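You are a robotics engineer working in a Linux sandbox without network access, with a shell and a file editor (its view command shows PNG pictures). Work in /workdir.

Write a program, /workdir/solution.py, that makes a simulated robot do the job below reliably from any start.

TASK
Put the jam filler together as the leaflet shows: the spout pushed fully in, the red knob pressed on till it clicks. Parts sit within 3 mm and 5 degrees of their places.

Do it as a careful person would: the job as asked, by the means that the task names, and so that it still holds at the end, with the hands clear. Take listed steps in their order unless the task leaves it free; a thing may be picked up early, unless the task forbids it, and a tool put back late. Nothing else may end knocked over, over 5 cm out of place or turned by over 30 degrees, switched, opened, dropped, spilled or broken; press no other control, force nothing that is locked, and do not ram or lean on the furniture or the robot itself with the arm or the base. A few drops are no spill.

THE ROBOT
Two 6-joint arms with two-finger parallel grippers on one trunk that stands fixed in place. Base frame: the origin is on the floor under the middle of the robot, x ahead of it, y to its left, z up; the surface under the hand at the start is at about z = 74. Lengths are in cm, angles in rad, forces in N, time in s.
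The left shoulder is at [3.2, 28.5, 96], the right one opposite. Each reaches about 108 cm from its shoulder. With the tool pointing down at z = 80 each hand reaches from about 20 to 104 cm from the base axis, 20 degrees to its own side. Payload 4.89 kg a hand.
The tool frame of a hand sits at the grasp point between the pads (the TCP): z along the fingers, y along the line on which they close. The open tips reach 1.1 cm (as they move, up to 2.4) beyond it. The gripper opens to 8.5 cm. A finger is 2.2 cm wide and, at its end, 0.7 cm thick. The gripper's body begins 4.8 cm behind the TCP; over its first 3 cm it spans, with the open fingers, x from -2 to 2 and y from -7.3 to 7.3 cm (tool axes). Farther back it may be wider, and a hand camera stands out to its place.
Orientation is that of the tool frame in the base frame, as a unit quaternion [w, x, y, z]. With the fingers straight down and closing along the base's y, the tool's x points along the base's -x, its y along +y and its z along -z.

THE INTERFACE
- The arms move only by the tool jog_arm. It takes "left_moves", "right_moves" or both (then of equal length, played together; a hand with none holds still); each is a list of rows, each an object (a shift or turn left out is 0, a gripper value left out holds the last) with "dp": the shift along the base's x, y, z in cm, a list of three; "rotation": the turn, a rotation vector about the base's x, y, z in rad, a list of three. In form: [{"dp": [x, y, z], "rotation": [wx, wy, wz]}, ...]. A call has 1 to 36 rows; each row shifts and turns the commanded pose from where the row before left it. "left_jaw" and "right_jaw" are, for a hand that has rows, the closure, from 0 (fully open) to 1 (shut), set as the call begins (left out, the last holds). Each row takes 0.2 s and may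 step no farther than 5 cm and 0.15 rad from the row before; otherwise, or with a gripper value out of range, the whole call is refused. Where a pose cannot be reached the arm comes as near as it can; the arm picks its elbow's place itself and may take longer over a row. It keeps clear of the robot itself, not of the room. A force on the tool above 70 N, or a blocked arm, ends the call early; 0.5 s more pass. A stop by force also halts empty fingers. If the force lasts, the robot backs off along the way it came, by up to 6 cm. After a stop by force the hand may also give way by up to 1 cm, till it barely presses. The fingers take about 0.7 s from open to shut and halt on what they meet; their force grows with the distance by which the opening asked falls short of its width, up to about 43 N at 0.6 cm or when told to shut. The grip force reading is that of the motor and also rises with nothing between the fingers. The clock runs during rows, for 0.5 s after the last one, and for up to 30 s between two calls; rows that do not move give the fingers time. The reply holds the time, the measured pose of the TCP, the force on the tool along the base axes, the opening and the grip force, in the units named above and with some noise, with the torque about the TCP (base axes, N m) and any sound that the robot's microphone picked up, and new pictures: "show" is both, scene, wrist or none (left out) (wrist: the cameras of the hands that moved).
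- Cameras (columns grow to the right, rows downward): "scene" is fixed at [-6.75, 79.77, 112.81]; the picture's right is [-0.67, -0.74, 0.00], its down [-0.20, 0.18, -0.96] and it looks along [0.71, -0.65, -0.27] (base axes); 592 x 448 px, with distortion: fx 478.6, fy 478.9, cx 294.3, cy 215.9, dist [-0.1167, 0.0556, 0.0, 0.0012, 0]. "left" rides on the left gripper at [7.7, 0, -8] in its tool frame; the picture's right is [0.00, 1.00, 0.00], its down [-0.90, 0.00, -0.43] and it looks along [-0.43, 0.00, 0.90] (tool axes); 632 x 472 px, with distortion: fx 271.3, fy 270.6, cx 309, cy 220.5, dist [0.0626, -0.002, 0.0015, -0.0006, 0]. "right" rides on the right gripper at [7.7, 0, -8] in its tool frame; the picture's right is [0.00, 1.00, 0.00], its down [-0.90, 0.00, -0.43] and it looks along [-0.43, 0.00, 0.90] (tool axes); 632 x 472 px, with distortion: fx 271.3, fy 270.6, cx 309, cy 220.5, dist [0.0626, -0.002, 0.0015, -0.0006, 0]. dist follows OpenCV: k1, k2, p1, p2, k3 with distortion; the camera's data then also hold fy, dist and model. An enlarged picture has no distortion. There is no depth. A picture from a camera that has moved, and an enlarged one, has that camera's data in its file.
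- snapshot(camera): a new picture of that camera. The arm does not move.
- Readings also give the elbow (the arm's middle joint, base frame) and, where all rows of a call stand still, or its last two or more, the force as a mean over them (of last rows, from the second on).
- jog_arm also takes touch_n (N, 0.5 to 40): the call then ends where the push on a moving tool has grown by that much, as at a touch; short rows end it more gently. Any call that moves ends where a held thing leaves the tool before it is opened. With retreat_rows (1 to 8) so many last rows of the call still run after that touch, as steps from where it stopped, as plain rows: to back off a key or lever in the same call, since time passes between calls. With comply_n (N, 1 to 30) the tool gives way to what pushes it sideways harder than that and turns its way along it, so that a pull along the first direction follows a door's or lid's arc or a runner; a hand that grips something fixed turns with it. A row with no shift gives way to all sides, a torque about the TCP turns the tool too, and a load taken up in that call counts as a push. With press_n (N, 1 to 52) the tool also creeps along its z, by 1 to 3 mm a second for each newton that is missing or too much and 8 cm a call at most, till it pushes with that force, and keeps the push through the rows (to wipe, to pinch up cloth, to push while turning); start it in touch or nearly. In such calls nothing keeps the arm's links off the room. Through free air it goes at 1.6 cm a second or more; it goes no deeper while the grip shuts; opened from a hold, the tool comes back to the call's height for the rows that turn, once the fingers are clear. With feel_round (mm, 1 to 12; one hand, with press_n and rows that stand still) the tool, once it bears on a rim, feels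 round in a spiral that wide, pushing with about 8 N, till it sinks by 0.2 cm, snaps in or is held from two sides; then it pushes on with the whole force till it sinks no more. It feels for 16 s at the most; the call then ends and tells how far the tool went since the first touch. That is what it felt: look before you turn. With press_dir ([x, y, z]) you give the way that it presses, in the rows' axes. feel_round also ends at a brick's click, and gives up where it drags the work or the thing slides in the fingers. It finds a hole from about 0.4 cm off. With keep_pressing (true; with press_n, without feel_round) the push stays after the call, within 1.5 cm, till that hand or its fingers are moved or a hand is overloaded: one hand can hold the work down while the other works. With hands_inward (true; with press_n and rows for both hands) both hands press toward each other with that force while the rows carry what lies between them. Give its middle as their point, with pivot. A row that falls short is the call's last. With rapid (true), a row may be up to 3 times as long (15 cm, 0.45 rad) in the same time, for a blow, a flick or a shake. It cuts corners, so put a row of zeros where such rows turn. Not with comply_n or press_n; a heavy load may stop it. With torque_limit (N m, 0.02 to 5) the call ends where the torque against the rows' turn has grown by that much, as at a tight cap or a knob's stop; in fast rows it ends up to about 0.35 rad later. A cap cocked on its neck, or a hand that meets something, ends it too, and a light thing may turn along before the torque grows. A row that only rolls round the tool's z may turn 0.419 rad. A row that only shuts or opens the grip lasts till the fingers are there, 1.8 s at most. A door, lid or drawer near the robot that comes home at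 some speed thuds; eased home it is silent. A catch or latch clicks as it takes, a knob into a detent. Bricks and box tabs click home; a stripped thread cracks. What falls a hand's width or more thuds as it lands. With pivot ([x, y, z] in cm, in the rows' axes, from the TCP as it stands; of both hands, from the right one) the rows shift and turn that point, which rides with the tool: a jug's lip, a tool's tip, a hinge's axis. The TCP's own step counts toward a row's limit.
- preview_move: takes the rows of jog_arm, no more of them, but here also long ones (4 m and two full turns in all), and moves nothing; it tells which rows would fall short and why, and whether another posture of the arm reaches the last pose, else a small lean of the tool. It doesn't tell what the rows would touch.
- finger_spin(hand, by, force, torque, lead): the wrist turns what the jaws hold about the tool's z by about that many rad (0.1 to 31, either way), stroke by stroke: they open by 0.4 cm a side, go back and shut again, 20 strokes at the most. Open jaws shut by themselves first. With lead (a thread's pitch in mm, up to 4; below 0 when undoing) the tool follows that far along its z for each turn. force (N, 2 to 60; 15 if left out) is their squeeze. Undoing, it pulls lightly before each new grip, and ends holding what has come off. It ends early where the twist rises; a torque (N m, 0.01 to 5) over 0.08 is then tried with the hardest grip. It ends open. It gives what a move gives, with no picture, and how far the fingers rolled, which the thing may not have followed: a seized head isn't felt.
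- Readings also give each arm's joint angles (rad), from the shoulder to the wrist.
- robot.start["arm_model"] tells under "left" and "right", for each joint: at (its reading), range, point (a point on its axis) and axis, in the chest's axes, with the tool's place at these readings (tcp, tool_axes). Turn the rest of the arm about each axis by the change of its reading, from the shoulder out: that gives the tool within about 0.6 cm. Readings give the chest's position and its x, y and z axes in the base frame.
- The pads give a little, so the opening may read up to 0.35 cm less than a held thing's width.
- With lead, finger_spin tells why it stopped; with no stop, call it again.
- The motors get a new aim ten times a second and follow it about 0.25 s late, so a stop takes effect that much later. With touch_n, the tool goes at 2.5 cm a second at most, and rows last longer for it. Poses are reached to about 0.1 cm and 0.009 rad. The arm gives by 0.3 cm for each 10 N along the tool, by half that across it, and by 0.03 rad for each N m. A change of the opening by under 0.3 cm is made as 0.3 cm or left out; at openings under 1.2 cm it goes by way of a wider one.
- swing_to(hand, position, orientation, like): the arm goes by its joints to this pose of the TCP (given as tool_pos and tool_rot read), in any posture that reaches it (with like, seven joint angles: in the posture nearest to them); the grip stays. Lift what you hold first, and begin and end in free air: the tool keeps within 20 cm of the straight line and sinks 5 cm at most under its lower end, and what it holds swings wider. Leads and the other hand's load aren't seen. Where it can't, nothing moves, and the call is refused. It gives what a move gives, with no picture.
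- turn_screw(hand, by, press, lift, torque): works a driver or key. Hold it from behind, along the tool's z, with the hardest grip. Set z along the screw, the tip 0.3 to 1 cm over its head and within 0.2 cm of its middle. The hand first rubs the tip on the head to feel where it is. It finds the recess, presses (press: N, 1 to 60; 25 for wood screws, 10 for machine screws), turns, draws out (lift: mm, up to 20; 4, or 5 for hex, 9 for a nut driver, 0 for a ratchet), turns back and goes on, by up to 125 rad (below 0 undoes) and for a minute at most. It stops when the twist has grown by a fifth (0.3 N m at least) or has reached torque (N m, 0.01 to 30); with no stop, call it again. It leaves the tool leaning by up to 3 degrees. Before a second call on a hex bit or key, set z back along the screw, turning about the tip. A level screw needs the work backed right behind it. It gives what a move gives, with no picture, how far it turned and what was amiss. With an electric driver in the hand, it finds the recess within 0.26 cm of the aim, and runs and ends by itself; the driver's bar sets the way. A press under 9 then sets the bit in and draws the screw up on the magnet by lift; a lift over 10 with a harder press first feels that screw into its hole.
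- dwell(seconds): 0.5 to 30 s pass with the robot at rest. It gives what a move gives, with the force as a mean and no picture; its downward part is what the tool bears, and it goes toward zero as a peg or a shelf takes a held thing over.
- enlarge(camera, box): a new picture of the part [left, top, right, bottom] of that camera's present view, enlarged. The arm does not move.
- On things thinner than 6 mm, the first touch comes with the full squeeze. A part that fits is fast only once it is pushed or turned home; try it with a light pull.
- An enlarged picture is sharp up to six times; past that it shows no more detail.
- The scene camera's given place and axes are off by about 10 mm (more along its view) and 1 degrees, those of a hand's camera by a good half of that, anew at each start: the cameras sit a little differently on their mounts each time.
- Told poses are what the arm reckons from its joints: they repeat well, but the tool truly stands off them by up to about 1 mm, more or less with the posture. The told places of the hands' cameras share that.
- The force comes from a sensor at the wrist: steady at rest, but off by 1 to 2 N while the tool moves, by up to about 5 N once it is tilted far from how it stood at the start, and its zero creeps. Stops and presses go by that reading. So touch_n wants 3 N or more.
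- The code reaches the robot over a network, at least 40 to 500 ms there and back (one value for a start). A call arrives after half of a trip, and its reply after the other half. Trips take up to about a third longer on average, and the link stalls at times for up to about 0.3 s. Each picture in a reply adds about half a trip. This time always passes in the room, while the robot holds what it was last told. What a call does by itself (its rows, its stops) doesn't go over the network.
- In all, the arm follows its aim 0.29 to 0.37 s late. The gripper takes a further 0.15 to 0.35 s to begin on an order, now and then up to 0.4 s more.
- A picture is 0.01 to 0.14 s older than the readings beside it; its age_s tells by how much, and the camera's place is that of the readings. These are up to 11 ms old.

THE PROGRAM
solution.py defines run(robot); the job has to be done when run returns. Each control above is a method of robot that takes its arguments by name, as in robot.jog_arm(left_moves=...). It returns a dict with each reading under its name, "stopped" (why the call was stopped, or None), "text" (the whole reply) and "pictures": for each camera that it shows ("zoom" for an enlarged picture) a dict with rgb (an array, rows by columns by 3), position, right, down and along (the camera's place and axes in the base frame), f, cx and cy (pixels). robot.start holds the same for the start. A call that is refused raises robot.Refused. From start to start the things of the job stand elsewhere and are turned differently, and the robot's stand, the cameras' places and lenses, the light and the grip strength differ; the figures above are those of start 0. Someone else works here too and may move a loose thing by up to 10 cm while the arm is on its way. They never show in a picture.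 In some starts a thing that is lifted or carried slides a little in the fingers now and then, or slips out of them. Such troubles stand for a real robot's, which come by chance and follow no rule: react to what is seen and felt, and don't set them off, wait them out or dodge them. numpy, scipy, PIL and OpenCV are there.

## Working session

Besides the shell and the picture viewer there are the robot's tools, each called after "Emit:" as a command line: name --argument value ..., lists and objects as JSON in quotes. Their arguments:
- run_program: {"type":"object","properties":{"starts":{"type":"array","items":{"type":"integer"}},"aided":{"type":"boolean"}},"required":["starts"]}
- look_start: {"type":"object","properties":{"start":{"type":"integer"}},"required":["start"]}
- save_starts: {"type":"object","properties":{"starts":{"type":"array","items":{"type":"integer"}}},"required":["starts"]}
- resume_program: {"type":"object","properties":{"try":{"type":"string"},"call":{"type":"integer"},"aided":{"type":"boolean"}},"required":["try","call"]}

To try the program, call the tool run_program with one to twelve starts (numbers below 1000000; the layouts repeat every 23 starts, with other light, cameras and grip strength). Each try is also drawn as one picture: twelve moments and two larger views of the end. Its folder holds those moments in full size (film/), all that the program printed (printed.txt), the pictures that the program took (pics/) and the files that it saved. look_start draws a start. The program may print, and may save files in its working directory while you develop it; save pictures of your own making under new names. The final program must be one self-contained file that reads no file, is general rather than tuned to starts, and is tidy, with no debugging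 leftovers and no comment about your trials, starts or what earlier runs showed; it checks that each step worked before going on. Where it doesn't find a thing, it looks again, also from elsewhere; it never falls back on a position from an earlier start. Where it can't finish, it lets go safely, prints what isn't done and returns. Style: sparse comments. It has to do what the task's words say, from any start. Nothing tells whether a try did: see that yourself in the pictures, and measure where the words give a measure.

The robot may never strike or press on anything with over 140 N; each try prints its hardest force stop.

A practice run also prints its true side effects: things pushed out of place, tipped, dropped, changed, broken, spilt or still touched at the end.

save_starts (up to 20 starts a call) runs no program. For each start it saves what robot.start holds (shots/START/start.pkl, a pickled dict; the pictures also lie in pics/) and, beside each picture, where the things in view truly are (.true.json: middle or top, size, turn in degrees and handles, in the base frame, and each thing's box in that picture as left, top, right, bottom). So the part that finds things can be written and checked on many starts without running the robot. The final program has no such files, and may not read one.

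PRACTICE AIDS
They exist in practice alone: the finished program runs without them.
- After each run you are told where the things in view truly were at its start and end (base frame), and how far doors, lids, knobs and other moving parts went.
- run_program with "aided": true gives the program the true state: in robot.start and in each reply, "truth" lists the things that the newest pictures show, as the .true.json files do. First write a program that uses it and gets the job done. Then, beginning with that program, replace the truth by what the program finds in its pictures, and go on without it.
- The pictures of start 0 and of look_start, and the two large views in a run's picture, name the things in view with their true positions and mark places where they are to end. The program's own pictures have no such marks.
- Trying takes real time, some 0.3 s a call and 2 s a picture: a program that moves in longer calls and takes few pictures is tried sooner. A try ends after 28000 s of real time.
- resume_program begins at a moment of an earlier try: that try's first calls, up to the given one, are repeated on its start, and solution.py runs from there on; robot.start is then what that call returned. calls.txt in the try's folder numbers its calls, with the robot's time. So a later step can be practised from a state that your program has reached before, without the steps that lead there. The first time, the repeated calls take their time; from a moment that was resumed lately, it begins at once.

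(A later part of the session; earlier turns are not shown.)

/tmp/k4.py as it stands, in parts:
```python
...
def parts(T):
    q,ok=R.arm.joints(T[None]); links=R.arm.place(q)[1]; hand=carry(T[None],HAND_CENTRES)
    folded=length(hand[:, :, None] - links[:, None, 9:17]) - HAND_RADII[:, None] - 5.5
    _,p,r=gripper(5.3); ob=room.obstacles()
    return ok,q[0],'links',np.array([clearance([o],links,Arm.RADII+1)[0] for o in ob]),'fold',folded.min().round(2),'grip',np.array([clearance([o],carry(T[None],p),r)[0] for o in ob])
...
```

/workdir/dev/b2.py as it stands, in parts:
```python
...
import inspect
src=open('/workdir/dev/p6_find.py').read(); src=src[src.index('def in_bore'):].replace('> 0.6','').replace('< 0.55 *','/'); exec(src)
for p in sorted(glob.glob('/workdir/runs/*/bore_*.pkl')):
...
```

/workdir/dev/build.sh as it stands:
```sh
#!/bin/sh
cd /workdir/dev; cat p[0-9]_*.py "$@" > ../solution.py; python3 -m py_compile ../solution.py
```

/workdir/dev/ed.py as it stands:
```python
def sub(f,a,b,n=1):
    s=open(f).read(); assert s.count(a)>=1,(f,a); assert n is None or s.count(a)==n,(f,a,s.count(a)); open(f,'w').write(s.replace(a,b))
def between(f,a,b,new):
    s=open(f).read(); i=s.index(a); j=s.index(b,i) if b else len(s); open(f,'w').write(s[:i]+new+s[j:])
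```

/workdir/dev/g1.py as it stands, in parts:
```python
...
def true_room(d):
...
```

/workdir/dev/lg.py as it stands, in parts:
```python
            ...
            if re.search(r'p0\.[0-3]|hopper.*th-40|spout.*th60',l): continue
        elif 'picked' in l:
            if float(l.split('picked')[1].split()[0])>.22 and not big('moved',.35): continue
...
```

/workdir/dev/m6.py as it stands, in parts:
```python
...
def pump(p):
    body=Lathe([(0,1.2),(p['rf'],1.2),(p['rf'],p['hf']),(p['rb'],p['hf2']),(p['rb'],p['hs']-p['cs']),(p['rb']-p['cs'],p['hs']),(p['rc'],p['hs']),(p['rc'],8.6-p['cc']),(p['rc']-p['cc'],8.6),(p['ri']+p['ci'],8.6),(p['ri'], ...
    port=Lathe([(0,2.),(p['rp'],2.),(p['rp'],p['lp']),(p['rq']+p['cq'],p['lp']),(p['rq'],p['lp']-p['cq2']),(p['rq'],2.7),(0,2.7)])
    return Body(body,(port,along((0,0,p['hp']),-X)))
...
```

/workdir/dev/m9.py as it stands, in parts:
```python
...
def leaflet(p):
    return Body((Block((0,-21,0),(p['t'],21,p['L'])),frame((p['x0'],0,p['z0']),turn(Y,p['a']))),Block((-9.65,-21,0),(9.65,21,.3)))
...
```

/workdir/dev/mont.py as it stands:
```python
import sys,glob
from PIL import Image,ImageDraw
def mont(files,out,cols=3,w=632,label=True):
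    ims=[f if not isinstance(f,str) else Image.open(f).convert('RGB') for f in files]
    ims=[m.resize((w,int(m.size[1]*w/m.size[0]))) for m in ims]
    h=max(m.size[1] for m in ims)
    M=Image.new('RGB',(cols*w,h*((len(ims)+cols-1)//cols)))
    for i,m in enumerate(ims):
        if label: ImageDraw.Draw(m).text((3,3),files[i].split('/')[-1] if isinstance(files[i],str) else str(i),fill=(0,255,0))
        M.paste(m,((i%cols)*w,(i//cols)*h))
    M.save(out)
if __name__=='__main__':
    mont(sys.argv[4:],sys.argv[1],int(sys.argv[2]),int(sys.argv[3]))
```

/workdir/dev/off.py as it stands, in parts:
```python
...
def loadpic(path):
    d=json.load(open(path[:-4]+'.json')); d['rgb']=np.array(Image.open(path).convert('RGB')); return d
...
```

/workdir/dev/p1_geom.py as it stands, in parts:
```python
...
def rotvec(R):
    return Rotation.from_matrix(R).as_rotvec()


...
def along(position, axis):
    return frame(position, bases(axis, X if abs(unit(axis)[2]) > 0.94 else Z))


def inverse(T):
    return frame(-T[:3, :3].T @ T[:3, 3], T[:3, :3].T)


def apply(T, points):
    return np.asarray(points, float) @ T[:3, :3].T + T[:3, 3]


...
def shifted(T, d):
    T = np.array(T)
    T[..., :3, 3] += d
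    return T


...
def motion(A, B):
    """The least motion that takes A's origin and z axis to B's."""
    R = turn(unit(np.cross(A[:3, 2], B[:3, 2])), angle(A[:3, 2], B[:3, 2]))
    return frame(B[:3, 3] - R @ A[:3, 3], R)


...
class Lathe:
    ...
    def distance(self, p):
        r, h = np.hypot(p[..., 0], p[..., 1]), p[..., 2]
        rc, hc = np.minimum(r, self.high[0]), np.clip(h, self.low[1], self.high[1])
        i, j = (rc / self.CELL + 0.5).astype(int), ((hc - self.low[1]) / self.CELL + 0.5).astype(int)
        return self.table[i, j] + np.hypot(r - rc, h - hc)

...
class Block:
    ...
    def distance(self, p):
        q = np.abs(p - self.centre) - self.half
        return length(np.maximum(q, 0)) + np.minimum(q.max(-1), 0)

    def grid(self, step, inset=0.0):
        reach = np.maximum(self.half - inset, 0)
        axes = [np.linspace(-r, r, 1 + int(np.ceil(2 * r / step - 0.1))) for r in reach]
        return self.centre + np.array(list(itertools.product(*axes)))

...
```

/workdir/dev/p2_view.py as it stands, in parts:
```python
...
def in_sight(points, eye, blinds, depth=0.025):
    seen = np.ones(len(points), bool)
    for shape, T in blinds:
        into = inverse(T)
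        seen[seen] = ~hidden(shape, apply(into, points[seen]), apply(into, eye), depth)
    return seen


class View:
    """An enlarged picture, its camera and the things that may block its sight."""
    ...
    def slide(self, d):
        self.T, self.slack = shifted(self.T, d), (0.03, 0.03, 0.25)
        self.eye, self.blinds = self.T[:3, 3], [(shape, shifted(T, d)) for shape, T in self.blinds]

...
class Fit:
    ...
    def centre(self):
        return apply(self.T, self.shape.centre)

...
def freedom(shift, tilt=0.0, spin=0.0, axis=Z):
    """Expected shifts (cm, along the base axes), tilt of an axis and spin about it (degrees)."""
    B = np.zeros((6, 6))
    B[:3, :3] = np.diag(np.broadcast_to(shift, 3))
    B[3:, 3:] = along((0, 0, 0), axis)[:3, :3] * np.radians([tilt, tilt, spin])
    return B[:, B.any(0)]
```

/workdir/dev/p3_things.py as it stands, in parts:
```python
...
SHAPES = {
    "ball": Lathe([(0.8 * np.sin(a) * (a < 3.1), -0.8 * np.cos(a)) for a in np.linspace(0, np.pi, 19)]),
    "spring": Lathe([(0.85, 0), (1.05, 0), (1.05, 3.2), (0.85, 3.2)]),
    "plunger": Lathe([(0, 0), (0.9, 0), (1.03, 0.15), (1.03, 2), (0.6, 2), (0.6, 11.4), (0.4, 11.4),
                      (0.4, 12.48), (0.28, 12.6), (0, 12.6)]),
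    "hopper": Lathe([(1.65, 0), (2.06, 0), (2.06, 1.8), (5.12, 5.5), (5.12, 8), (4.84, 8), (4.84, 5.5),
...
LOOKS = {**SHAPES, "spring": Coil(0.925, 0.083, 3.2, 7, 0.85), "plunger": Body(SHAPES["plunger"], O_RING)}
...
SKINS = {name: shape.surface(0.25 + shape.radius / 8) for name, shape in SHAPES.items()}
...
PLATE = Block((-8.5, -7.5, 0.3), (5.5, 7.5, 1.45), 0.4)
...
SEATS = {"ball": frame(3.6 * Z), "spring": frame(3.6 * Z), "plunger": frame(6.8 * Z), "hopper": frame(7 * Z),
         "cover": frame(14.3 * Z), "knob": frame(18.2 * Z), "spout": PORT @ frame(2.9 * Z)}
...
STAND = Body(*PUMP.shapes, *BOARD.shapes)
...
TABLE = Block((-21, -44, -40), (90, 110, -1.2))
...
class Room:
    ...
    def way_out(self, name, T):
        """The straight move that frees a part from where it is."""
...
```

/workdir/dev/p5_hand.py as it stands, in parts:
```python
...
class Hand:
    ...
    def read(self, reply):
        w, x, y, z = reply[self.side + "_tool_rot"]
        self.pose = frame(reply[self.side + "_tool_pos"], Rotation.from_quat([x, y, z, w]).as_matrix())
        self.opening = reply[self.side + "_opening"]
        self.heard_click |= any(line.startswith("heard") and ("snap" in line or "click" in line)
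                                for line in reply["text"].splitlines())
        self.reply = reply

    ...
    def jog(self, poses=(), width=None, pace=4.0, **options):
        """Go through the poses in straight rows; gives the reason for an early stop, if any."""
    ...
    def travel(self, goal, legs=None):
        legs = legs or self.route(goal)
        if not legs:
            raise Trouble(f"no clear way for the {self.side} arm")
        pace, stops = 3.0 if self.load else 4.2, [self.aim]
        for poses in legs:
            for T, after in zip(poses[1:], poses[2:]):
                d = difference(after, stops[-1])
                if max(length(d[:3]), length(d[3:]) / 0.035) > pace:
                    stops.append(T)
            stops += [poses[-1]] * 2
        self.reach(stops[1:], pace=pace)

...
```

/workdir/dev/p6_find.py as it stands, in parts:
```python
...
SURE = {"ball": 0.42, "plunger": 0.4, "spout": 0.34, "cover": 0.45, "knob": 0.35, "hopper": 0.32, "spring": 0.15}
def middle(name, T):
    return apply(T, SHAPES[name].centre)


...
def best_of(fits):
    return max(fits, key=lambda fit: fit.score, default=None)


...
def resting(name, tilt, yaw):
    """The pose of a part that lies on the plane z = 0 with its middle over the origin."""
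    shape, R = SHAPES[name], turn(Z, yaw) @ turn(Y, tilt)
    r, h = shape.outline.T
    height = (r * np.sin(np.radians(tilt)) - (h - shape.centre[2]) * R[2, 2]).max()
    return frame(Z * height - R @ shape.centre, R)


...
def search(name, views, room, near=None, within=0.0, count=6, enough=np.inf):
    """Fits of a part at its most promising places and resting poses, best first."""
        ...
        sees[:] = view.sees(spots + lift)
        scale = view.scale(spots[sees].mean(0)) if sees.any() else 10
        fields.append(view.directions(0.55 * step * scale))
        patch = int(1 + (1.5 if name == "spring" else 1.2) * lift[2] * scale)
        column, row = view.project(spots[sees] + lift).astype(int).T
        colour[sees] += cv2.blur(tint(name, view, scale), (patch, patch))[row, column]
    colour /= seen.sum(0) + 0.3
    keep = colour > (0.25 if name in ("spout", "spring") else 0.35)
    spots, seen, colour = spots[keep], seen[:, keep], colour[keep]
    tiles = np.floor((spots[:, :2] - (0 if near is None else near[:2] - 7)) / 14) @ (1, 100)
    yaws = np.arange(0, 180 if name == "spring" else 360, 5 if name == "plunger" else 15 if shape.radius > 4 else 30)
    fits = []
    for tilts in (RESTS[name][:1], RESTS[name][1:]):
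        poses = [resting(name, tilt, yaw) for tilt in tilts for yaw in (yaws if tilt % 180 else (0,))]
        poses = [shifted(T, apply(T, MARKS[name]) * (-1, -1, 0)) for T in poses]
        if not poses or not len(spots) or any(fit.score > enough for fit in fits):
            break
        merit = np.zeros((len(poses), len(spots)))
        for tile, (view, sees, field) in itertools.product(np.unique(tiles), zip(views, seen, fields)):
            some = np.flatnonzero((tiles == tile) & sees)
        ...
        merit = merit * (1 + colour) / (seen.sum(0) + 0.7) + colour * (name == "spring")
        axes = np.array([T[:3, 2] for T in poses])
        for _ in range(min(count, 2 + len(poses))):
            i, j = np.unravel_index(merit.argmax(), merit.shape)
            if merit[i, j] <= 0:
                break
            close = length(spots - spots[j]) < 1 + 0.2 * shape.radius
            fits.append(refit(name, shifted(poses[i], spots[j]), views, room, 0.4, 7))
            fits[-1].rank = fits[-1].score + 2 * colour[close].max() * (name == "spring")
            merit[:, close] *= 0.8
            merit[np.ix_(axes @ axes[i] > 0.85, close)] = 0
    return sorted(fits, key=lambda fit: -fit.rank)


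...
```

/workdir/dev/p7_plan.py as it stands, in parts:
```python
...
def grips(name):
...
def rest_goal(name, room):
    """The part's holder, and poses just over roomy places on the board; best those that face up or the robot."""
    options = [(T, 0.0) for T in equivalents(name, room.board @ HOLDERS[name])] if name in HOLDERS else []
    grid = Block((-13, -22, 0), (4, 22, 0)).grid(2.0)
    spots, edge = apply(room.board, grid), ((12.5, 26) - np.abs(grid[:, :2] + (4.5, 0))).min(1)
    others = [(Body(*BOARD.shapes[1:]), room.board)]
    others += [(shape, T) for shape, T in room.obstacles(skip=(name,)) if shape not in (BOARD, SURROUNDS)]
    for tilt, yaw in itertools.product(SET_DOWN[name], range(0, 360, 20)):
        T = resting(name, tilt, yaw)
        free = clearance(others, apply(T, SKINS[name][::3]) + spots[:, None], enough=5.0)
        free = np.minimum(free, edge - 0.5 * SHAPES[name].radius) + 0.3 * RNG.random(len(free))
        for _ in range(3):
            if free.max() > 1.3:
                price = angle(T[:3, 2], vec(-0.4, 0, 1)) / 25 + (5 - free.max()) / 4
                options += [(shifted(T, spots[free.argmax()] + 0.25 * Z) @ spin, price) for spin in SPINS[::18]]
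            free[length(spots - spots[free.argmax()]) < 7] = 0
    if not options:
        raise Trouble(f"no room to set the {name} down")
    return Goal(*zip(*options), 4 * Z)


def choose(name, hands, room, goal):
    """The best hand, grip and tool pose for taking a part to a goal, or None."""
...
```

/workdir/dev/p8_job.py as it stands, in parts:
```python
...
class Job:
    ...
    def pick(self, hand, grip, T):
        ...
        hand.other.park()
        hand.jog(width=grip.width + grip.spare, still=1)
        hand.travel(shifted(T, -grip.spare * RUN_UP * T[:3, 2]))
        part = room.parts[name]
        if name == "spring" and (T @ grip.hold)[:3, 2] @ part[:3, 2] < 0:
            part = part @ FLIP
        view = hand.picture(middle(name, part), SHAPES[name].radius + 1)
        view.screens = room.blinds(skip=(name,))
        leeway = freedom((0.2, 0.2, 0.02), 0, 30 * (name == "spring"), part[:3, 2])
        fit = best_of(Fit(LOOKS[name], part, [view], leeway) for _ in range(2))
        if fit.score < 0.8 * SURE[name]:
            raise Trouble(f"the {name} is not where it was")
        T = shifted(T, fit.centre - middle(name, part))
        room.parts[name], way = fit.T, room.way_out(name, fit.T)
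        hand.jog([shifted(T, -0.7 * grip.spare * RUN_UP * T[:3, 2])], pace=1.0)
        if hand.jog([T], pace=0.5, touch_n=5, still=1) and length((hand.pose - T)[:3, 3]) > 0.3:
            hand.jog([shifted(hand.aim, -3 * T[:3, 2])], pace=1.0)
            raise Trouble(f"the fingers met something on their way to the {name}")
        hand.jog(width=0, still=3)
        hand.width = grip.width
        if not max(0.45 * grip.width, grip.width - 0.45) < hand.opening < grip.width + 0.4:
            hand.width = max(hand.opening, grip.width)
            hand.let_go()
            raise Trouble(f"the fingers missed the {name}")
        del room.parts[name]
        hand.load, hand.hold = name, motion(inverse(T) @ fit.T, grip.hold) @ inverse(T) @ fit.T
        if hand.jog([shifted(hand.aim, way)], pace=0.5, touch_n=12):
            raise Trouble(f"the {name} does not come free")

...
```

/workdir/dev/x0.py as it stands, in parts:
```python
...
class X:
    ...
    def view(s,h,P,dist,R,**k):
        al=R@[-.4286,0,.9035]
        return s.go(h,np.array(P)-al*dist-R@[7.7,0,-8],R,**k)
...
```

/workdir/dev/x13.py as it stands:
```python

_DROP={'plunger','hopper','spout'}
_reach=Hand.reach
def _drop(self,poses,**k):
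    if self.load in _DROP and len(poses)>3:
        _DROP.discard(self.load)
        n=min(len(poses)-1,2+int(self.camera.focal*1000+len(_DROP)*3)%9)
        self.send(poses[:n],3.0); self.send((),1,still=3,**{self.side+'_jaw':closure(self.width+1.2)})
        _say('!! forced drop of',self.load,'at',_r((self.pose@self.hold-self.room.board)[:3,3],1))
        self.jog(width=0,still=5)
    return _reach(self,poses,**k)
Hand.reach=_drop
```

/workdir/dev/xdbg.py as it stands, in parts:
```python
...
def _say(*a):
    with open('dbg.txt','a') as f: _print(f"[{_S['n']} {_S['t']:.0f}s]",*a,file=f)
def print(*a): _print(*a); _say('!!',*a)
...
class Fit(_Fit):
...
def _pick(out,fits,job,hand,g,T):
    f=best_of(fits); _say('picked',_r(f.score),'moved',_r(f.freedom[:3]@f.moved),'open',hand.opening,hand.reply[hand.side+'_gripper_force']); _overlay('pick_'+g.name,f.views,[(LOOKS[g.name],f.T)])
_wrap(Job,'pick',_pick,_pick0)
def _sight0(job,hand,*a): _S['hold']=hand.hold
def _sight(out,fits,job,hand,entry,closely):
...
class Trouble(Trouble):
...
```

View /tmp/b.png

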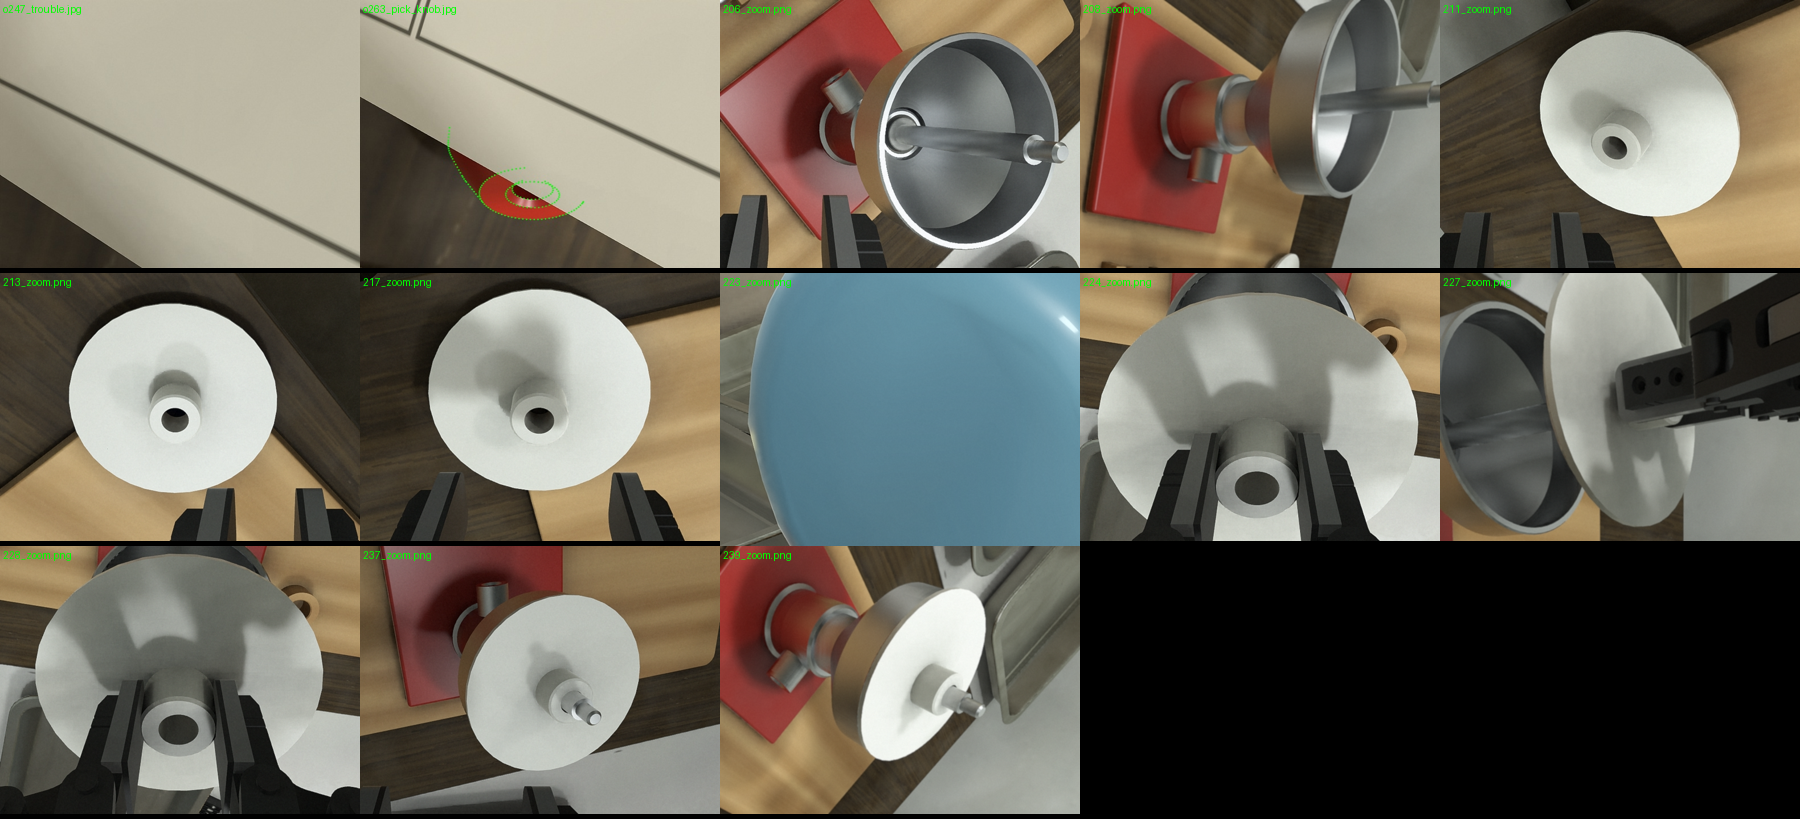

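```bash
cd /workdir/dev; python3 - <<'E'
from ed import *
between('p8_job.py','''        leeway = freedom((0.2, 0.2, 0.02), 0, 30''','''        hand.jog([shifted(T, -0.7 * grip.spare''','''        if in_sight(apply(part, SKINS[name]) + 0.2 * Z, view.eye, view.screens).mean() > 0.55:
            leeway = freedom((0.2, 0.2, 0.02), 0, 30 * (name == "spring"), part[:3, 2])
            fit = best_of(Fit(LOOKS[name], part, [view], leeway) for _ in range(2))
            if fit.score < 0.8 * SURE[name]:
                raise Trouble(f"the {name} is not where it was")
            T, part = shifted(T, fit.centre - middle(name, part)), fit.T
        room.parts[name], way = part, room.way_out(name, part)
''')
sub('p8_job.py','motion(inverse(T) @ fit.T, grip.hold) @ inverse(T) @ fit.T','motion(inverse(T) @ part, grip.hold) @ inverse(T) @ part')
sub('xdbg.py','''    f=best_of(fits); _say('picked',''','''    f=best_of(fits)
    if not f: return _say('!! picked blind, open',hand.opening)
    _say('picked',''')
sub('x13.py','_reach(self,poses,**k)\n','_reach(self,poses,**k)\n')
E
sed -n 1,40p g1.py; ls ../runs/047_start247 ../runs/045_start247; cat ../runs/045_start247/printed.txt; cat ../runs/047_start247/printed.txt | head -20
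```

```text
exec(open('/workdir/dev/off.py').read())
import time
st=pickle.load(open('/workdir/shots/0/start.pkl','rb'))
class Rb: start=st
def true_room(d):
    fn=d+'/room.pkl'
    room,truth,vs,sv=load_survey(d)
    if os.path.exists(fn): room.leaflet,room.parts=pickle.load(open(fn,'rb')); return room
    room.leaflet=find_leaflet(vs[2:]+sv[:1],room.board).T
    for k in HOLDERS: room.parts[k]=room.board@HOLDERS[k]
    for k in ('cover','knob','hopper','spring'):
        t=truth[NAMES[k]]; c=np.array(t['centre'])
        if t['tilt']<3: room.parts[k]=along(c-SHAPES[k].centre,Z)
        else:
            fs=[f for f in search(k,vs,room,c,2) if abs(angle(f.T[:3,2],Z)-t['tilt'])<20]
            a=fs[0].T[:3,2]; a=unit(a*(1,1,0))*np.sin(np.radians(t['tilt']))+Z*np.cos(np.radians(t['tilt']))
            room.parts[k]=along(c-a*SHAPES[k].centre[2],a)
    pickle.dump((room.leaflet,room.parts),open(fn,'wb')); return room
def show(plan,goal,name):
    h,g,T=plan; P,price,_=goal.best(h,name,g.hold,g.width)
    a=g.hold[:3,2]
    return f"{name}:{h.side[0]} w{g.width} th{np.degrees(np.arctan2(a[0],-a[2])):.0f} sp{g.spare:.0f} p{g.price:.1f} pick{angle(T[:3,2],-Z):.0f} place{angle(P[:3,2],-Z):.0f}/{price:.1f}"
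if __name__=='__main__':
  for d in sys.argv[1:]:
    room=true_room(d); L,R=Hand(Rb,'left',room),Hand(Rb,'right',room); L.other,R.other=R,L
    out=[]
    for name in SHAPES:
        t0=time.time(); goal=seat_goal(name,room); plan=choose(name,(L,R),room,goal)
        if plan: out+=[show(plan,goal,name)+f' {time.time()-t0:.0f}s']*(plan[1].price>.5 or d[-2:]=='t1')
        else:
            goal=rest_goal(name,room); plan=choose(name,(L,R),room,goal)
            out.append('REGRASP '+(show(plan,goal,name) if plan else name+' NONE')+f' {time.time()-t0:.0f}s')
            if plan:
                h,g,T=plan; P=goal.best(h,name,g.hold,g.width)[2]; room.parts[name]=P; goal=seat_goal(name,room); plan=choose(name,(L,R),room,goal)
                out.append(f'AT {np.round(P[:3,3]-room.board[:3,3])} {np.round(P[:3,2],1)} THEN '+(show(plan,goal,name) if plan else 'NONE'))
        room.parts[name]=room.pump@SEATS[name]
    print(d[-7:],int(d.split('start')[1])%23,' | '.join(out),flush=True)
../runs/045_start247:
calls.txt
film
film.png
pics
printed.txt
solution.py

../runs/047_start247:
calls.txt
film
film.png
pics
printed.txt
solution.py
no clear way for the hopper
the knob slipped out of the fingers
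Stopped: the knob is nowhere to be seen. Not fitted: knob, spout.
time_s: 654.9 | left_tool_pos: [39.98, 31.99, 108.04] | left_tool_rot: [-0.001, 0.0, 1.0, 0.001] | left_ft_force: [0.4, -0.2, -0.1] | left_opening: 2.4 | left_gripper_force: 0.0 | right_tool_pos: [68.09, 23.7, 78.65] | right_tool_rot: [-0.078, 0.724, 0.68, 0.081] | right_ft_force: [-0.2, 1.0, -0.7] | right_opening: 3.48 | right_gripper_force: 25.1
left {'name': 'palm knob', 'centre': [68.2, 24.0, 77.2], 'yaw': 166.0, 'tilt': 137, 'foot_top_z': [74.5, 79.8]}
right {'name': 'palm knob', 'centre': [68.2, 24.0, 77.2], 'yaw': 166.0, 'tilt': 137, 'foot_top_z': [74.5, 79.8]}
```

```bash
cd /workdir; cat > /tmp/e1.py <<'E'
exec(open('/workdir/dev/g1.py').read().split("def show")[0])
d=[x for x in sorted(glob.glob('/workdir/runs/01[78]*')) if int(x.split('start')[1])%23==17][0]
room=true_room(d); L,R=Hand(Rb,'left',room),Hand(Rb,'right',room); L.other,R.other=R,L
print(room.board[:3,3].round(1),(room.leaflet-room.board)[:3,3].round(1),np.degrees(rotvec(room.leaflet[:3,:3])).round(1))
for n in ('ball','spring','plunger','hopper','cover'): room.parts[n]=room.pump@SEATS[n]
for x,y in [(-6.9,34.5),(-6.9,32),(-3,32),(-3,34.5),(0,34.5),(-9,32)]:
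    for yaw in (0,90,180,270):
        room.parts['knob']=shifted(resting('knob',137,yaw),apply(room.board,(x,y,-1.2)))
        t=time.time(); goal=rest_goal('knob',room); p=choose('knob',(L,R),room,goal)
        print(x,y,yaw,p and (p[0].side,round(p[1].price,1),p[2][:3,2].round(1)),f'{time.time()-t:.0f}s',flush=True)
E
python3 -W ignore /tmp/e1.py; python3 dev/mont.py /tmp/b.png 2 800 runs/045_start247/pics/258_zoom.png runs/045_start247/pics/000_scene.png
```

```text
[76.  -6.  75.2] [-1.1 52.5 -1.2] [ 0.   0.  -2.3]
-6.9 34.5 0 None 7s
-6.9 34.5 90 None 7s
-6.9 34.5 180 None 5s
-6.9 34.5 270 None 6s
-6.9 32 0 None 7s
-6.9 32 90 None 6s
-6.9 32 180 None 6s
-6.9 32 270 None 6s
-3 32 0 None 7s
-3 32 90 ('left', 3.1, array([ 0.2,  0.4, -0.9])) 7s
-3 32 180 None 5s
-3 32 270 ('left', 2.1, array([ 0. ,  0.7, -0.7])) 7s
-3 34.5 0 None 7s
-3 34.5 90 None 6s
-3 34.5 180 None 5s
-3 34.5 270 None 5s
0 34.5 0 None 6s
0 34.5 90 None 5s
0 34.5 180 None 4s
0 34.5 270 None 4s
-9 32 0 None 7s
-9 32 90 None 7s
-9 32 180 None 5s
-9 32 270 None 7s
```

View /tmp/b.png

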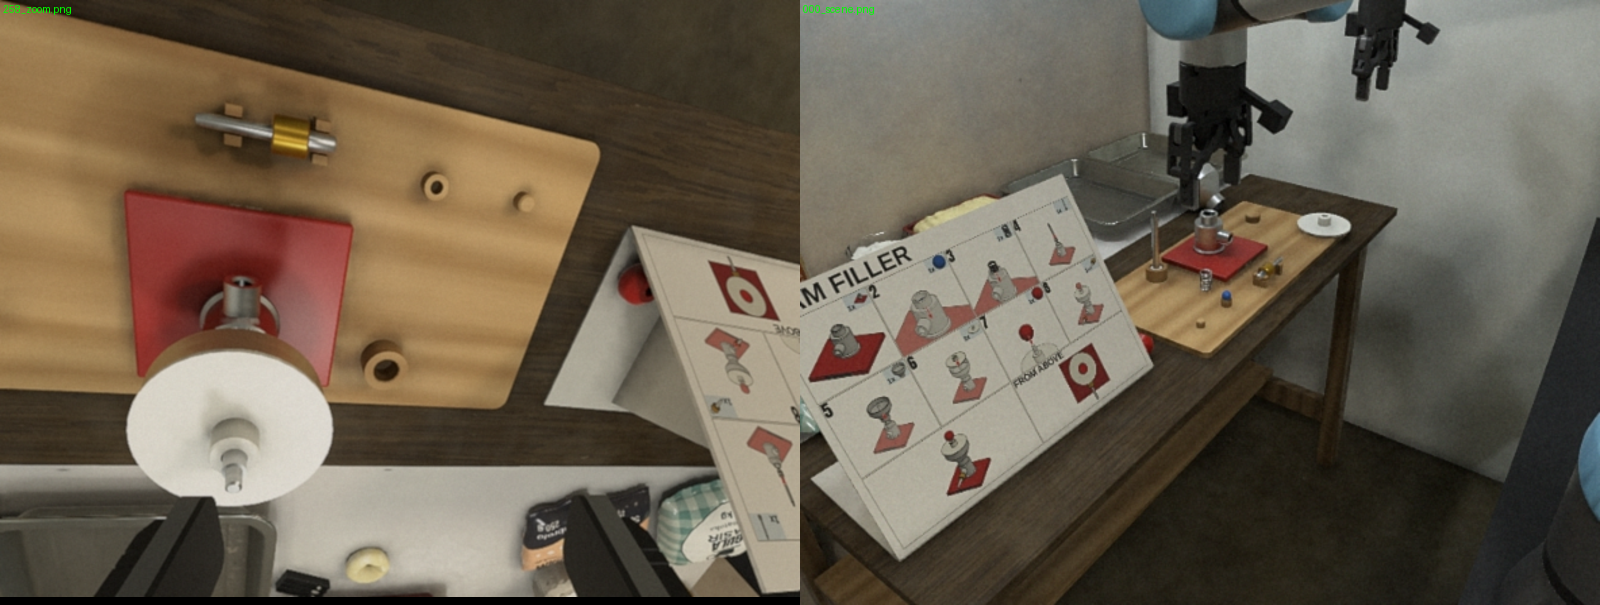

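```bash
cd /workdir/dev; python3 - <<'E'
from ed import *
sub('p6_find.py','''    spots, seen, colour = spots[keep], seen[:, keep], colour[keep]
''','''    spots, seen, colour = spots[keep], seen[:, keep], colour[keep]
    if name == "knob":
        colour[PLATE.distance(apply(inverse(room.pump), spots)) < 1.5] *= 0.3
''')
sub('p6_find.py','''fits[-1].score + 2 * colour[close].max() * (name == "spring")''','''fits[-1].score + {"spring": 2, "knob": 0.3}.get(name, 0) * colour[close].max()''')
sub('p7_plan.py','''    spots, edge = apply(room.board, grid), ((12.5, 26) - np.abs(grid[:, :2] + (4.5, 0))).min(1)
''','''    spots, edge = apply(room.board, grid), ((12.5, 26) - np.abs(grid[:, :2] + (4.5, 0))).min(1)
    inland = np.minimum(edge - 0.5 * SHAPES[name].radius, (grid[:, 0] - TABLE.centre[0] + TABLE.half[0]) / 3)
''')
sub('p7_plan.py','''np.minimum(free, edge - 0.5 * SHAPES[name].radius) + 0.3''','''np.minimum(free, inland) + 0.3''')
sub('p5_hand.py','pace, stops = 3.0 if self.load else 4.2','pace, stops = 2.2 if self.load else 4.2')
E
cd ..; cat > /tmp/e2.py <<'E'
exec(open('/workdir/dev/g1.py').read().split("def show")[0])
d=[x for x in sorted(glob.glob('/workdir/runs/01[78]*')) if int(x.split('start')[1])%23==17][0]
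room=true_room(d); print(TABLE.centre-TABLE.half)
for n in ('ball','spring','plunger','hopper','cover'): room.parts[n]=room.pump@SEATS[n]
del room.parts['knob']
vs=[]
for k in (256,258,263,265):
    v=View(loadpic(f'/workdir/runs/045_start247/pics/{k}_zoom.png')); v.screens=[]
    across=np.vstack([along(v.eye,apply(room.pump,0*Z)-v.eye)[:3,:2],np.zeros((3,2))])
    f=best_of(Fit(STAND,room.pump,[v],.7*across,points=700) for _ in range(3)); v.slide((room.pump-f.T)[:3,3]); print(round(f.score,2)); vs.append(v)
for f in search('knob',vs,room,enough=.5)[:6]: print((f.centre-room.board[:3,3]).round(1),round(f.score,2),round(f.rank,2))
print([(round(g.price,2),g.hold[:3,3].round(1).tolist()) for g in grips('knob')[:8]])
E
python3 -W ignore /tmp/e2.py; (python3 -W ignore dev/g4.py $(ls -d runs/017* ) > /tmp/g4a.txt 2>&1 & python3 -W ignore dev/g4.py $(ls -d runs/018*) > /tmp/g4b.txt 2>&1; wait); cat /tmp/g4a.txt /tmp/g4b.txt
```

```text
[-21. -44. -40.]
0.3
0.15
0.41
0.35
[-6.7 34.1  0.4] 0.55 0.78
[-7.1 -5.2  3.4] 0.09 0.17
[-7.3  5.4  2.9] 0.07 0.15
[(0.0, [-0.0, 0.0, 2.6]), (0.14, [-0.3, 0.0, 2.6]), (0.14, [0.3, 0.0, 2.6]), (0.29, [-0.5, 0.0, 2.5]), (0.29, [0.5, 0.0, 2.5]), (0.4, [-0.0, 0.0, 3.1]), (0.43, [-0.8, 0.0, 2.4]), (0.43, [0.8, 0.0, 2.4])]
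1 15s 111121121121122131111 
10 16s 111121122121122331111 knob:r w3.6 th10 sp2 p1.3
3 19s 111231122121122121111 spring:r w2.1 th70 sp2 p1.4
6 11s 111111121131122121111 
7 12s 111231121121132121111 
8 14s 111131122123132231111 hopper:r w4.12 th80 sp2 p1.1
2 15s 111121121132122221111 hopper:r w4.12 th80 sp2 p1.5
11 11s 111121122121122231111 
12 28s 131122122121141131111 hopper:r w4.12 th80 sp2 p1.5 | REGRASP knob:r w3.6 th150 sp2 p2.9 | knob:r w3.6 th-30 sp2 p0.4
13 11s 111121122121121121111 
14 13s 111231123121132121111 
15 14s 111131122122121131111 spring:r w2.1 th75 sp2 p1.9 | hopper:r w4.12 th80 sp2 p1.1
16 25s 111122131122341131111 REGRASP knob:r w3.6 th130 sp2 p2.3 | knob:l w3.6 th-30 sp2 p0.4
17 36s 121123122122122122111 hopper:r w4.12 th80 sp2 p1.5 | REGRASP knob:r w3.6 th150 sp2 p2.1 | knob:r w3.6 th40 sp2 p0.6
19 11s 111121122121122121111 
20 10s 111111121121122121111 
22 11s 111121121121132121111 
```

```bash
cd /workdir; dev/build.sh xdbg.py; python3 -c "import ast;ast.parse(open('solution.py').read())"
```

```text
(no output)
```

Emit:
run_program --starts '[242,245,246,247]' --aided true

```text
start 242: the program ran to its end; ended at 862 s after 295 calls; force stops 0; side effects: none; picture: runs/048_start242/film.png
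truly, at the start (base frame, cm): valve ball middle [69.0, -3.0, 77.0], turned -90.0 degrees; return spring middle [84.8, 9.8, 76.8], turned 114.0 degrees; plunger middle [84.0, -4.0, 81.5], turned -90.0 degrees; jam hopper middle [95.4, -33.8, 77.7], turned 102.0 degrees; hopper cover middle [66.5, -40.4, 76.4], turned 10.0 degrees; filling spout middle [67.5, -14.9, 77.2], turned 177.0 degrees; palm knob middle [79.9, 14.5, 75.7], turned -109.0 degrees; leaflet middle [78.8, 36.8, 87.3], turned -86.0 degrees; filler pump middle [79.5, -16.0, 79.5], turned -90.0 degrees; filler board middle [76.5, -16.0, 75.7], turned -90.0 degrees
truly, at the end (base frame, cm): valve ball middle [81.0, -16.0, 78.8], turned -104.0 degrees; return spring middle [81.0, -16.0, 80.4], turned 88.0 degrees; jam hopper middle [81.0, -15.9, 86.2], turned -161.0 degrees; hopper cover middle [81.0, -16.0, 90.9], turned 30.0 degrees; filling spout middle [73.9, -16.0, 79.7], turned 72.0 degrees; palm knob middle [81.0, -16.0, 95.0], turned 55.0 degrees
no clear way for the hopper

start 245: the program ran to its end; ended at 606 s after 234 calls; force stops 0; side effects: none; picture: runs/048_start245/film.png
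truly, at the start (base frame, cm): valve ball middle [69.0, -3.0, 77.0], turned -90.0 degrees; return spring middle [83.2, 13.4, 75.2], turned -10.0 degrees; plunger middle [84.0, -4.0, 81.5], turned -90.0 degrees; jam hopper middle [83.6, -49.6, 77.7], turned 23.0 degrees; hopper cover middle [65.3, -37.4, 76.6], turned 74.0 degrees; filling spout middle [67.5, -14.9, 77.2], turned 172.0 degrees; palm knob middle [62.0, -23.0, 75.5], turned 135.0 degrees; filler pump middle [79.5, -16.0, 79.5], turned -90.0 degrees
truly, at the end (base frame, cm): valve ball middle [81.0, -16.0, 78.8], turned -101.0 degrees; return spring middle [81.0, -16.0, 80.4], turned -123.0 degrees; plunger middle [81.0, -16.0, 88.3], turned -100.0 degrees; jam hopper middle [81.0, -16.1, 86.2], turned -134.0 degrees; hopper cover middle [81.0, -16.0, 90.9], turned 94.0 degrees; filling spout middle [73.9, -16.0, 79.7], turned 1.0 degrees; palm knob middle [81.0, -16.0, 95.0], turned 145.0 degrees

start 246: the program ran to its end; ended at 1007 s after 357 calls; force stops 0; side effects: none; picture: runs/048_start246/film.png
truly, at the start (base frame, cm): valve ball middle [64.0, 2.0, 77.0], turned -90.0 degrees; return spring middle [70.4, 9.8, 76.8], turned 45.0 degrees; plunger middle [79.0, 1.0, 81.5], turned -90.0 degrees; jam hopper middle [80.4, -27.8, 79.2], turned -169.0 degrees; hopper cover middle [61.9, -39.0, 76.2], turned 27.0 degrees; filling spout middle [62.5, -9.9, 77.2], turned 174.0 degrees; palm knob middle [89.1, 3.1, 75.7], turned 20.0 degrees; leaflet middle [76.4, 39.4, 87.3], turned -91.0 degrees; filler pump middle [74.5, -11.0, 79.5], turned -90.0 degrees; filler board middle [71.5, -11.0, 75.7], turned -90.0 degrees
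truly, at the end (base frame, cm): valve ball middle [76.0, -10.9, 78.8], turned -109.0 degrees; return spring middle [76.0, -11.0, 80.4], turned 25.0 degrees; plunger middle [76.0, -11.0, 88.3], turned -100.0 degrees; jam hopper middle [76.0, -11.0, 86.2], turned 128.0 degrees; hopper cover middle [76.0, -11.0, 90.9], turned 58.0 degrees; filling spout middle [68.9, -11.0, 79.7], turned 71.0 degrees; palm knob middle [76.0, -11.0, 95.0], turned -60.0 degrees; leaflet middle [76.4, 39.4, 87.3], turned -91.0 degrees
the hopper slipped out of the fingers
the hopper slipped out of the fingers
the knob slipped out of the fingers

start 247: the program ran to its end; ended at 1098 s after 338 calls; force stops 0; side effects: none; picture: runs/048_start247/film.png
truly, at the start (base frame, cm): valve ball middle [64.0, 7.0, 77.0], turned -90.0 degrees; return spring middle [69.8, 4.3, 76.8], turned 1.0 degrees; plunger middle [79.0, 6.0, 81.5], turned -90.0 degrees; jam hopper middle [89.6, -25.6, 77.7], turned 145.0 degrees; hopper cover middle [63.2, -28.7, 76.6], turned -23.0 degrees; filling spout middle [62.5, -4.9, 77.2], turned 177.0 degrees; palm knob middle [68.2, 24.0, 75.7], turned 166.0 degrees; leaflet middle [74.9, 46.6, 87.3], turned -92.0 degrees; filler pump middle [74.5, -6.0, 79.5], turned -90.0 degrees; filler board middle [71.5, -6.0, 75.7], turned -90.0 degrees
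truly, at the end (base frame, cm): valve ball middle [76.0, -6.0, 78.8], turned -100.0 degrees; return spring middle [76.0, -6.0, 80.4], turned -13.0 degrees; jam hopper middle [76.0, -6.0, 86.2], turned 72.0 degrees; hopper cover middle [76.0, -6.1, 90.9], turned 1.0 degrees; filling spout middle [68.9, -6.0, 79.7], turned 70.0 degrees; palm knob middle [76.0, -6.0, 95.0], turned -56.0 degrees
the fingers missed the spring
no clear way for the hopper
the knob slipped out of the fingers
```

```bash
cd /workdir; python3 -W ignore dev/lg.py runs/048*
```

```text
== 048_start242
[38 67s] stock ball,plunger,spout,cover,knob,hopper,spring
[126 343s] plan hopper:right w4.12 th80 sp2 p1.5 z[0.3,0.4,-0.9]
[138 379s]   last fit [0.06]
[138 379s] !! no clear way for the hopper
[144 408s] set down
[148 417s] seated hopper False [0.04,0.08] [0.01,0.24,-0.36] 8.5 err[11.19,11.78,6.95] tilt 8/61
[153 430s] plan hopper:right w0.4 th40 sp2 p0.6 z[0.4,-0.0,-0.9]
[211 600s] plan knob:right w3.6 th150 sp2 p2.9 z[0.2,0.3,-0.9]Traceback (most recent call last):
  File "/workdir/dev/lg.py", line 19, in <module>
    if float(l.split('picked')[1].split()[0])>.22 and not big('moved',.35): continue
       ~~~~~^^^^^^^^^^^^^^^^^^^^^^^^^^^^^^^^^
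ValueError: could not convert string to float: 'blind,'
```

```bash
cd /workdir; sed -i "s/elif 'picked' in l:/elif 'picked' in l and 'blind' not in l:/" dev/lg.py; python3 -W ignore dev/lg.py runs/048*; grep -n "" runs/048_start242/dbg.txt | sed -n 44,62p | cut -c1-200
```

```text
== 048_start242
[38 67s] stock ball,plunger,spout,cover,knob,hopper,spring
[126 343s] plan hopper:right w4.12 th80 sp2 p1.5 z[0.3,0.4,-0.9]
[138 379s]   last fit [0.06]
[138 379s] !! no clear way for the hopper
[144 408s] set down
[148 417s] seated hopper False [0.04,0.08] [0.01,0.24,-0.36] 8.5 err[11.19,11.78,6.95] tilt 8/61
[153 430s] plan hopper:right w0.4 th40 sp2 p0.6 z[0.4,-0.0,-0.9]
[211 600s] plan knob:right w3.6 th150 sp2 p2.9 z[0.2,0.3,-0.9]
[218 638s] !! picked blind,open 3.47
[223 665s] set down
[277 810s] aligned spout [0.6] dhold [-0.31,-0.08,0.49] 0.1 err[0.63,-0.12,-0.12] tilt 90/90 far
[281 819s] aligned spout [0.54,0.68] dhold [0.47,-0.0,-0.51] 0.1 err[-0.03,-0.09,0.07] tilt 90/90 close
[295 861s] end
== 048_start245
[38 63s] stock ball,plunger,spout,cover,knob,hopper,spring
[71 182s] plan spring:right w2.1 th75 sp2 p1.1 z[0.0,0.4,-0.9]
[78 212s] picked 0.22 moved [0.19,0.18,-0.01] open 2.0 32.8
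[83 232s] aligned spring [0.27,0.16] dhold [0.14,0.0,-0.12] 0.7 err[0.01,-0.01,-0.23] tilt 1/180 far
[86 237s] aligned spring [0.27,0.16] dhold [0.03,0.0,-0.01] 0.4 err[-0.03,-0.03,-0.24] tilt 1/180 close
[124 336s] plan hopper:right w4.12 th80 sp2 p1.1 z[-0.0,-0.3,-0.9]
[133 368s]    miss right [-0.31,0.12,0.06] [0.001,0.0,0.001] 36 {'pace': 2.2}
[194 507s]    miss right [0.0,-0.01,-0.28] [0.001,-0.003,0.002] 5 {'pace': 4.2}
[234 606s] end
== 048_start246
[38 57s] stock ball,plunger,spout,cover,knob,hopper,spring
[78 188s] picked 0.13 moved [-0.17,-0.04,0.01] open 1.99 25.9
[135 340s]    jog left F [1.7,-0.7,-0.5] open 0.0 row 4 (left hand): the held thing left the tool []
[137 344s]   last fit [0.52]
[137 344s] !! the hopper slipped out of the fingers
[140 347s] seated hopper False [0.08,0.09] [-0.34,0.4,0.14] 4.6 err[-5.67,16.12,7.11] tilt 5/0
[145 360s] inspect hopper False [0.07,0.08] [1.1,-15.5,3.5] [0.87,-0.18,0.46] err[-4.21,0.19,-0.56] tilt 63/0 alt 0.11
[157 393s] stock spout,cover,knob,hopper
[169 426s]    jog right F [0.5,-0.8,0.2] open 0.0 row 7 (right hand): the held thing left the tool []
[171 431s]   last fit [0.57]
[171 431s] !! the hopper slipped out of the fingers
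[175 438s] seated hopper False [0.06,0.05] [0.45,-0.36,0.2] 2.2 err[-4.08,12.76,7.27] tilt 2/57
[180 457s] inspect hopper False [0.12,0.1] [2.8,-9.7,4.1] [0.82,0.02,0.58] err[-1.69,3.43,0.15] tilt 55/57 alt 0.11
[192 487s] stock spout,cover,knob,hopper
[207 553s] aligned hopper [0.78] dhold [-0.72,0.13,0.36] 4.8 err[-0.16,-0.09,0.17] tilt 5/5 far
[217 584s]    miss right [-0.06,-0.02,-0.35] [-0.001,0.001,-0.004] 8 {'pace': 4.2}
[254 686s]    miss left [0.27,-0.14,0.34] [0.002,0.003,0.0] 35 {'pace': 4.2}
[256 688s] plan knob:right w3.6 th150 sp2 p2.5 z[0.1,0.2,-1.0]
[266 735s]    jog right F [1.7,-1.6,-0.5] open 0.0 row 23 (right hand): the held thing left the tool []
[268 739s]   last fit [0.66]
[268 739s] !! the knob slipped out of the fingers
[272 749s] inspect knob False [0.02,0.04] [-4.5,-13.6,1.7] [-0.09,-0.84,0.54] err[7.99,-5.92,0.0] tilt 57/138 alt 0.03
[284 776s] stock spout,knob
[288 794s] inspect knob False [0.09,0.1] [-13.4,-7.0,0.2] [-0.66,-0.63,0.42] err[2.92,-1.86,-1.58] tilt 65/137 alt 0.08
[292 810s] plan knob:right w3.6 th-90 sp2 p1.7 z[-0.1,0.8,-0.5]
[357 1007s] end
== 048_start247
[38 73s] stock ball,plunger,spout,cover,knob,hopper,spring
[79 230s]   last fit [0.18]
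[79 230s] !! the fingers missed the spring
[84 241s] inspect spring False [0.04,0.02] [-5.9,9.9,1.6] [-0.08,0.08,0.99] err[-1.38,-8.75,-0.03] tilt 6/0 alt 0.0
[95 269s] stock plunger,spout,cover,knob,hopper,spring
[109 335s] picked 0.22 moved [-0.26,-0.04,-0.0] open 2.04 24.6
[151 455s] plan hopper:right w4.12 th80 sp2 p1.5 z[0.3,-0.4,-0.9]
[161 499s]    miss right [0.36,-0.14,-0.0] [-0.0,-0.001,0.004] 45 {'pace': 2.2}
[163 499s]   last fit [0.11,0.07]
[163 499s] !! no clear way for the hopper
[168 533s] set down
[171 536s] seated hopper False [0.05,0.08] [0.2,0.2,-0.09] 3.5 err[11.32,12.31,7.09] tilt 4/61
[175 549s] plan hopper:left w0.4 th40 sp2 p0.6 z[0.3,-0.1,-0.9]
[228 706s] plan knob:right w3.6 th150 sp2 p2.5 z[0.0,0.2,-1.0]
[241 782s] set down
[245 790s] plan knob:right w3.6 th-30 sp2 p0.4 z[0.7,-0.6,-0.5]
[253 819s]    jog right F [-3.8,-0.6,-3.5] open 0.0 row 18 (right hand): the held thing left the tool ['heard: thud']
[255 824s]   last fit [0.63]
[255 824s] !! the knob slipped out of the fingers
[258 827s] seated knob False [0.11,0.05] [-0.14,-0.45,-0.33] 2.2 err[15.48,4.46,17.7] tilt 2/138
[262 838s] inspect knob False [0.01,0.11] [-9.5,-10.7,2.1] [0.01,0.85,0.52] err[6.9,-6.64,0.39] tilt 59/137 alt 0.05
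[274 876s] stock spout,knob
[278 895s] plan knob:right w3.6 th-90 sp2 p1.7 z[0.0,0.9,-0.5]
[288 958s]    miss right [0.26,-0.08,-0.12] [-0.0,-0.001,-0.003] 70 {'pace': 2.2}
[338 1098s] end
44:[121 326s] seated plunger True [0.68, 0.67] [0.0, -0.0, -0.04] 0.1 err[-0.02, -0.06, 0.06] tilt 0/0
45:[125 343s]    miss right [-0.1, 0.05, 0.1] [0.003, 0.007, -0.0] 16 {'pace': 4.2}
46:[126 343s] inspect hopper True [0.77, 0.67] [14.4, -17.7, 2.5] [0.87, 0.1, 0.48] err[-0.04, 0.09, 0.13] tilt 61/61 alt 0.0
47:[126 343s] plan hopper:right w4.12 th80 sp2 p1.5 z[0.3, 0.4, -0.9]
48:[129 360s]    miss right [0.06, 0.18, -0.04] [0.003, -0.0, 0.005] 22 {'pace': 4.2}
49:[134 370s] picked 0.61 moved [-0.03, 0.11, -0.0] open 4.03 28.2
50:[136 379s]    miss right [0.09, -0.12, -0.07] [-0.002, -0.003, 0.005] 34 {'pace': 2.2}
51:[138 379s]   watch [(0.62, 230, [-0.14, 0.0, 0.01]), (0.0, 0, [0.0, 0.0, 0.0])] 
52:[138 379s] aligned hopper [0.79] dhold [-0.02, -0.08, -0.19] 19.2 err[-0.01, 0.02, 0.01] tilt 19/19 far
53:[138 379s]   last fit [0.06]
54:[138 379s] !! no clear way for the hopper
55:[141 397s]    miss right [-0.02, 0.21, -0.01] [0.001, -0.001, -0.002] 22 {'pace': 2.2, 'touch_n': 15}
56:[142 404s]    jog right F [1.7, -0.2, 0.5] open 4.03 stopped in row 32 (right hand): touch []
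57:[144 408s]    miss right [-0.12, -0.0, 0.06] [-0.0, -0.002, -0.0] 1 {'pace': 1.0, 'touch_n': 8}
58:[144 408s] set down
59:[147 417s]    miss left [-0.08, 0.13, 0.0] [-0.003, -0.001, -0.004] 26 {'pace': 4.2}
60:[148 417s]   watch [(0.7, 358, [-0.02, -0.0, -0.01]), (0.67, 367, [0.05, -0.02, 0.06])] other
61:[148 417s] seated hopper False [0.04, 0.08] [0.01, 0.24, -0.36] 8.5 err[11.19, 11.78, 6.95] tilt 8/61
62:[149 425s]    miss left [-0.13, -0.04, 0.09] [-0.002, 0.004, -0.002] 26 {'pace': 4.2}
```

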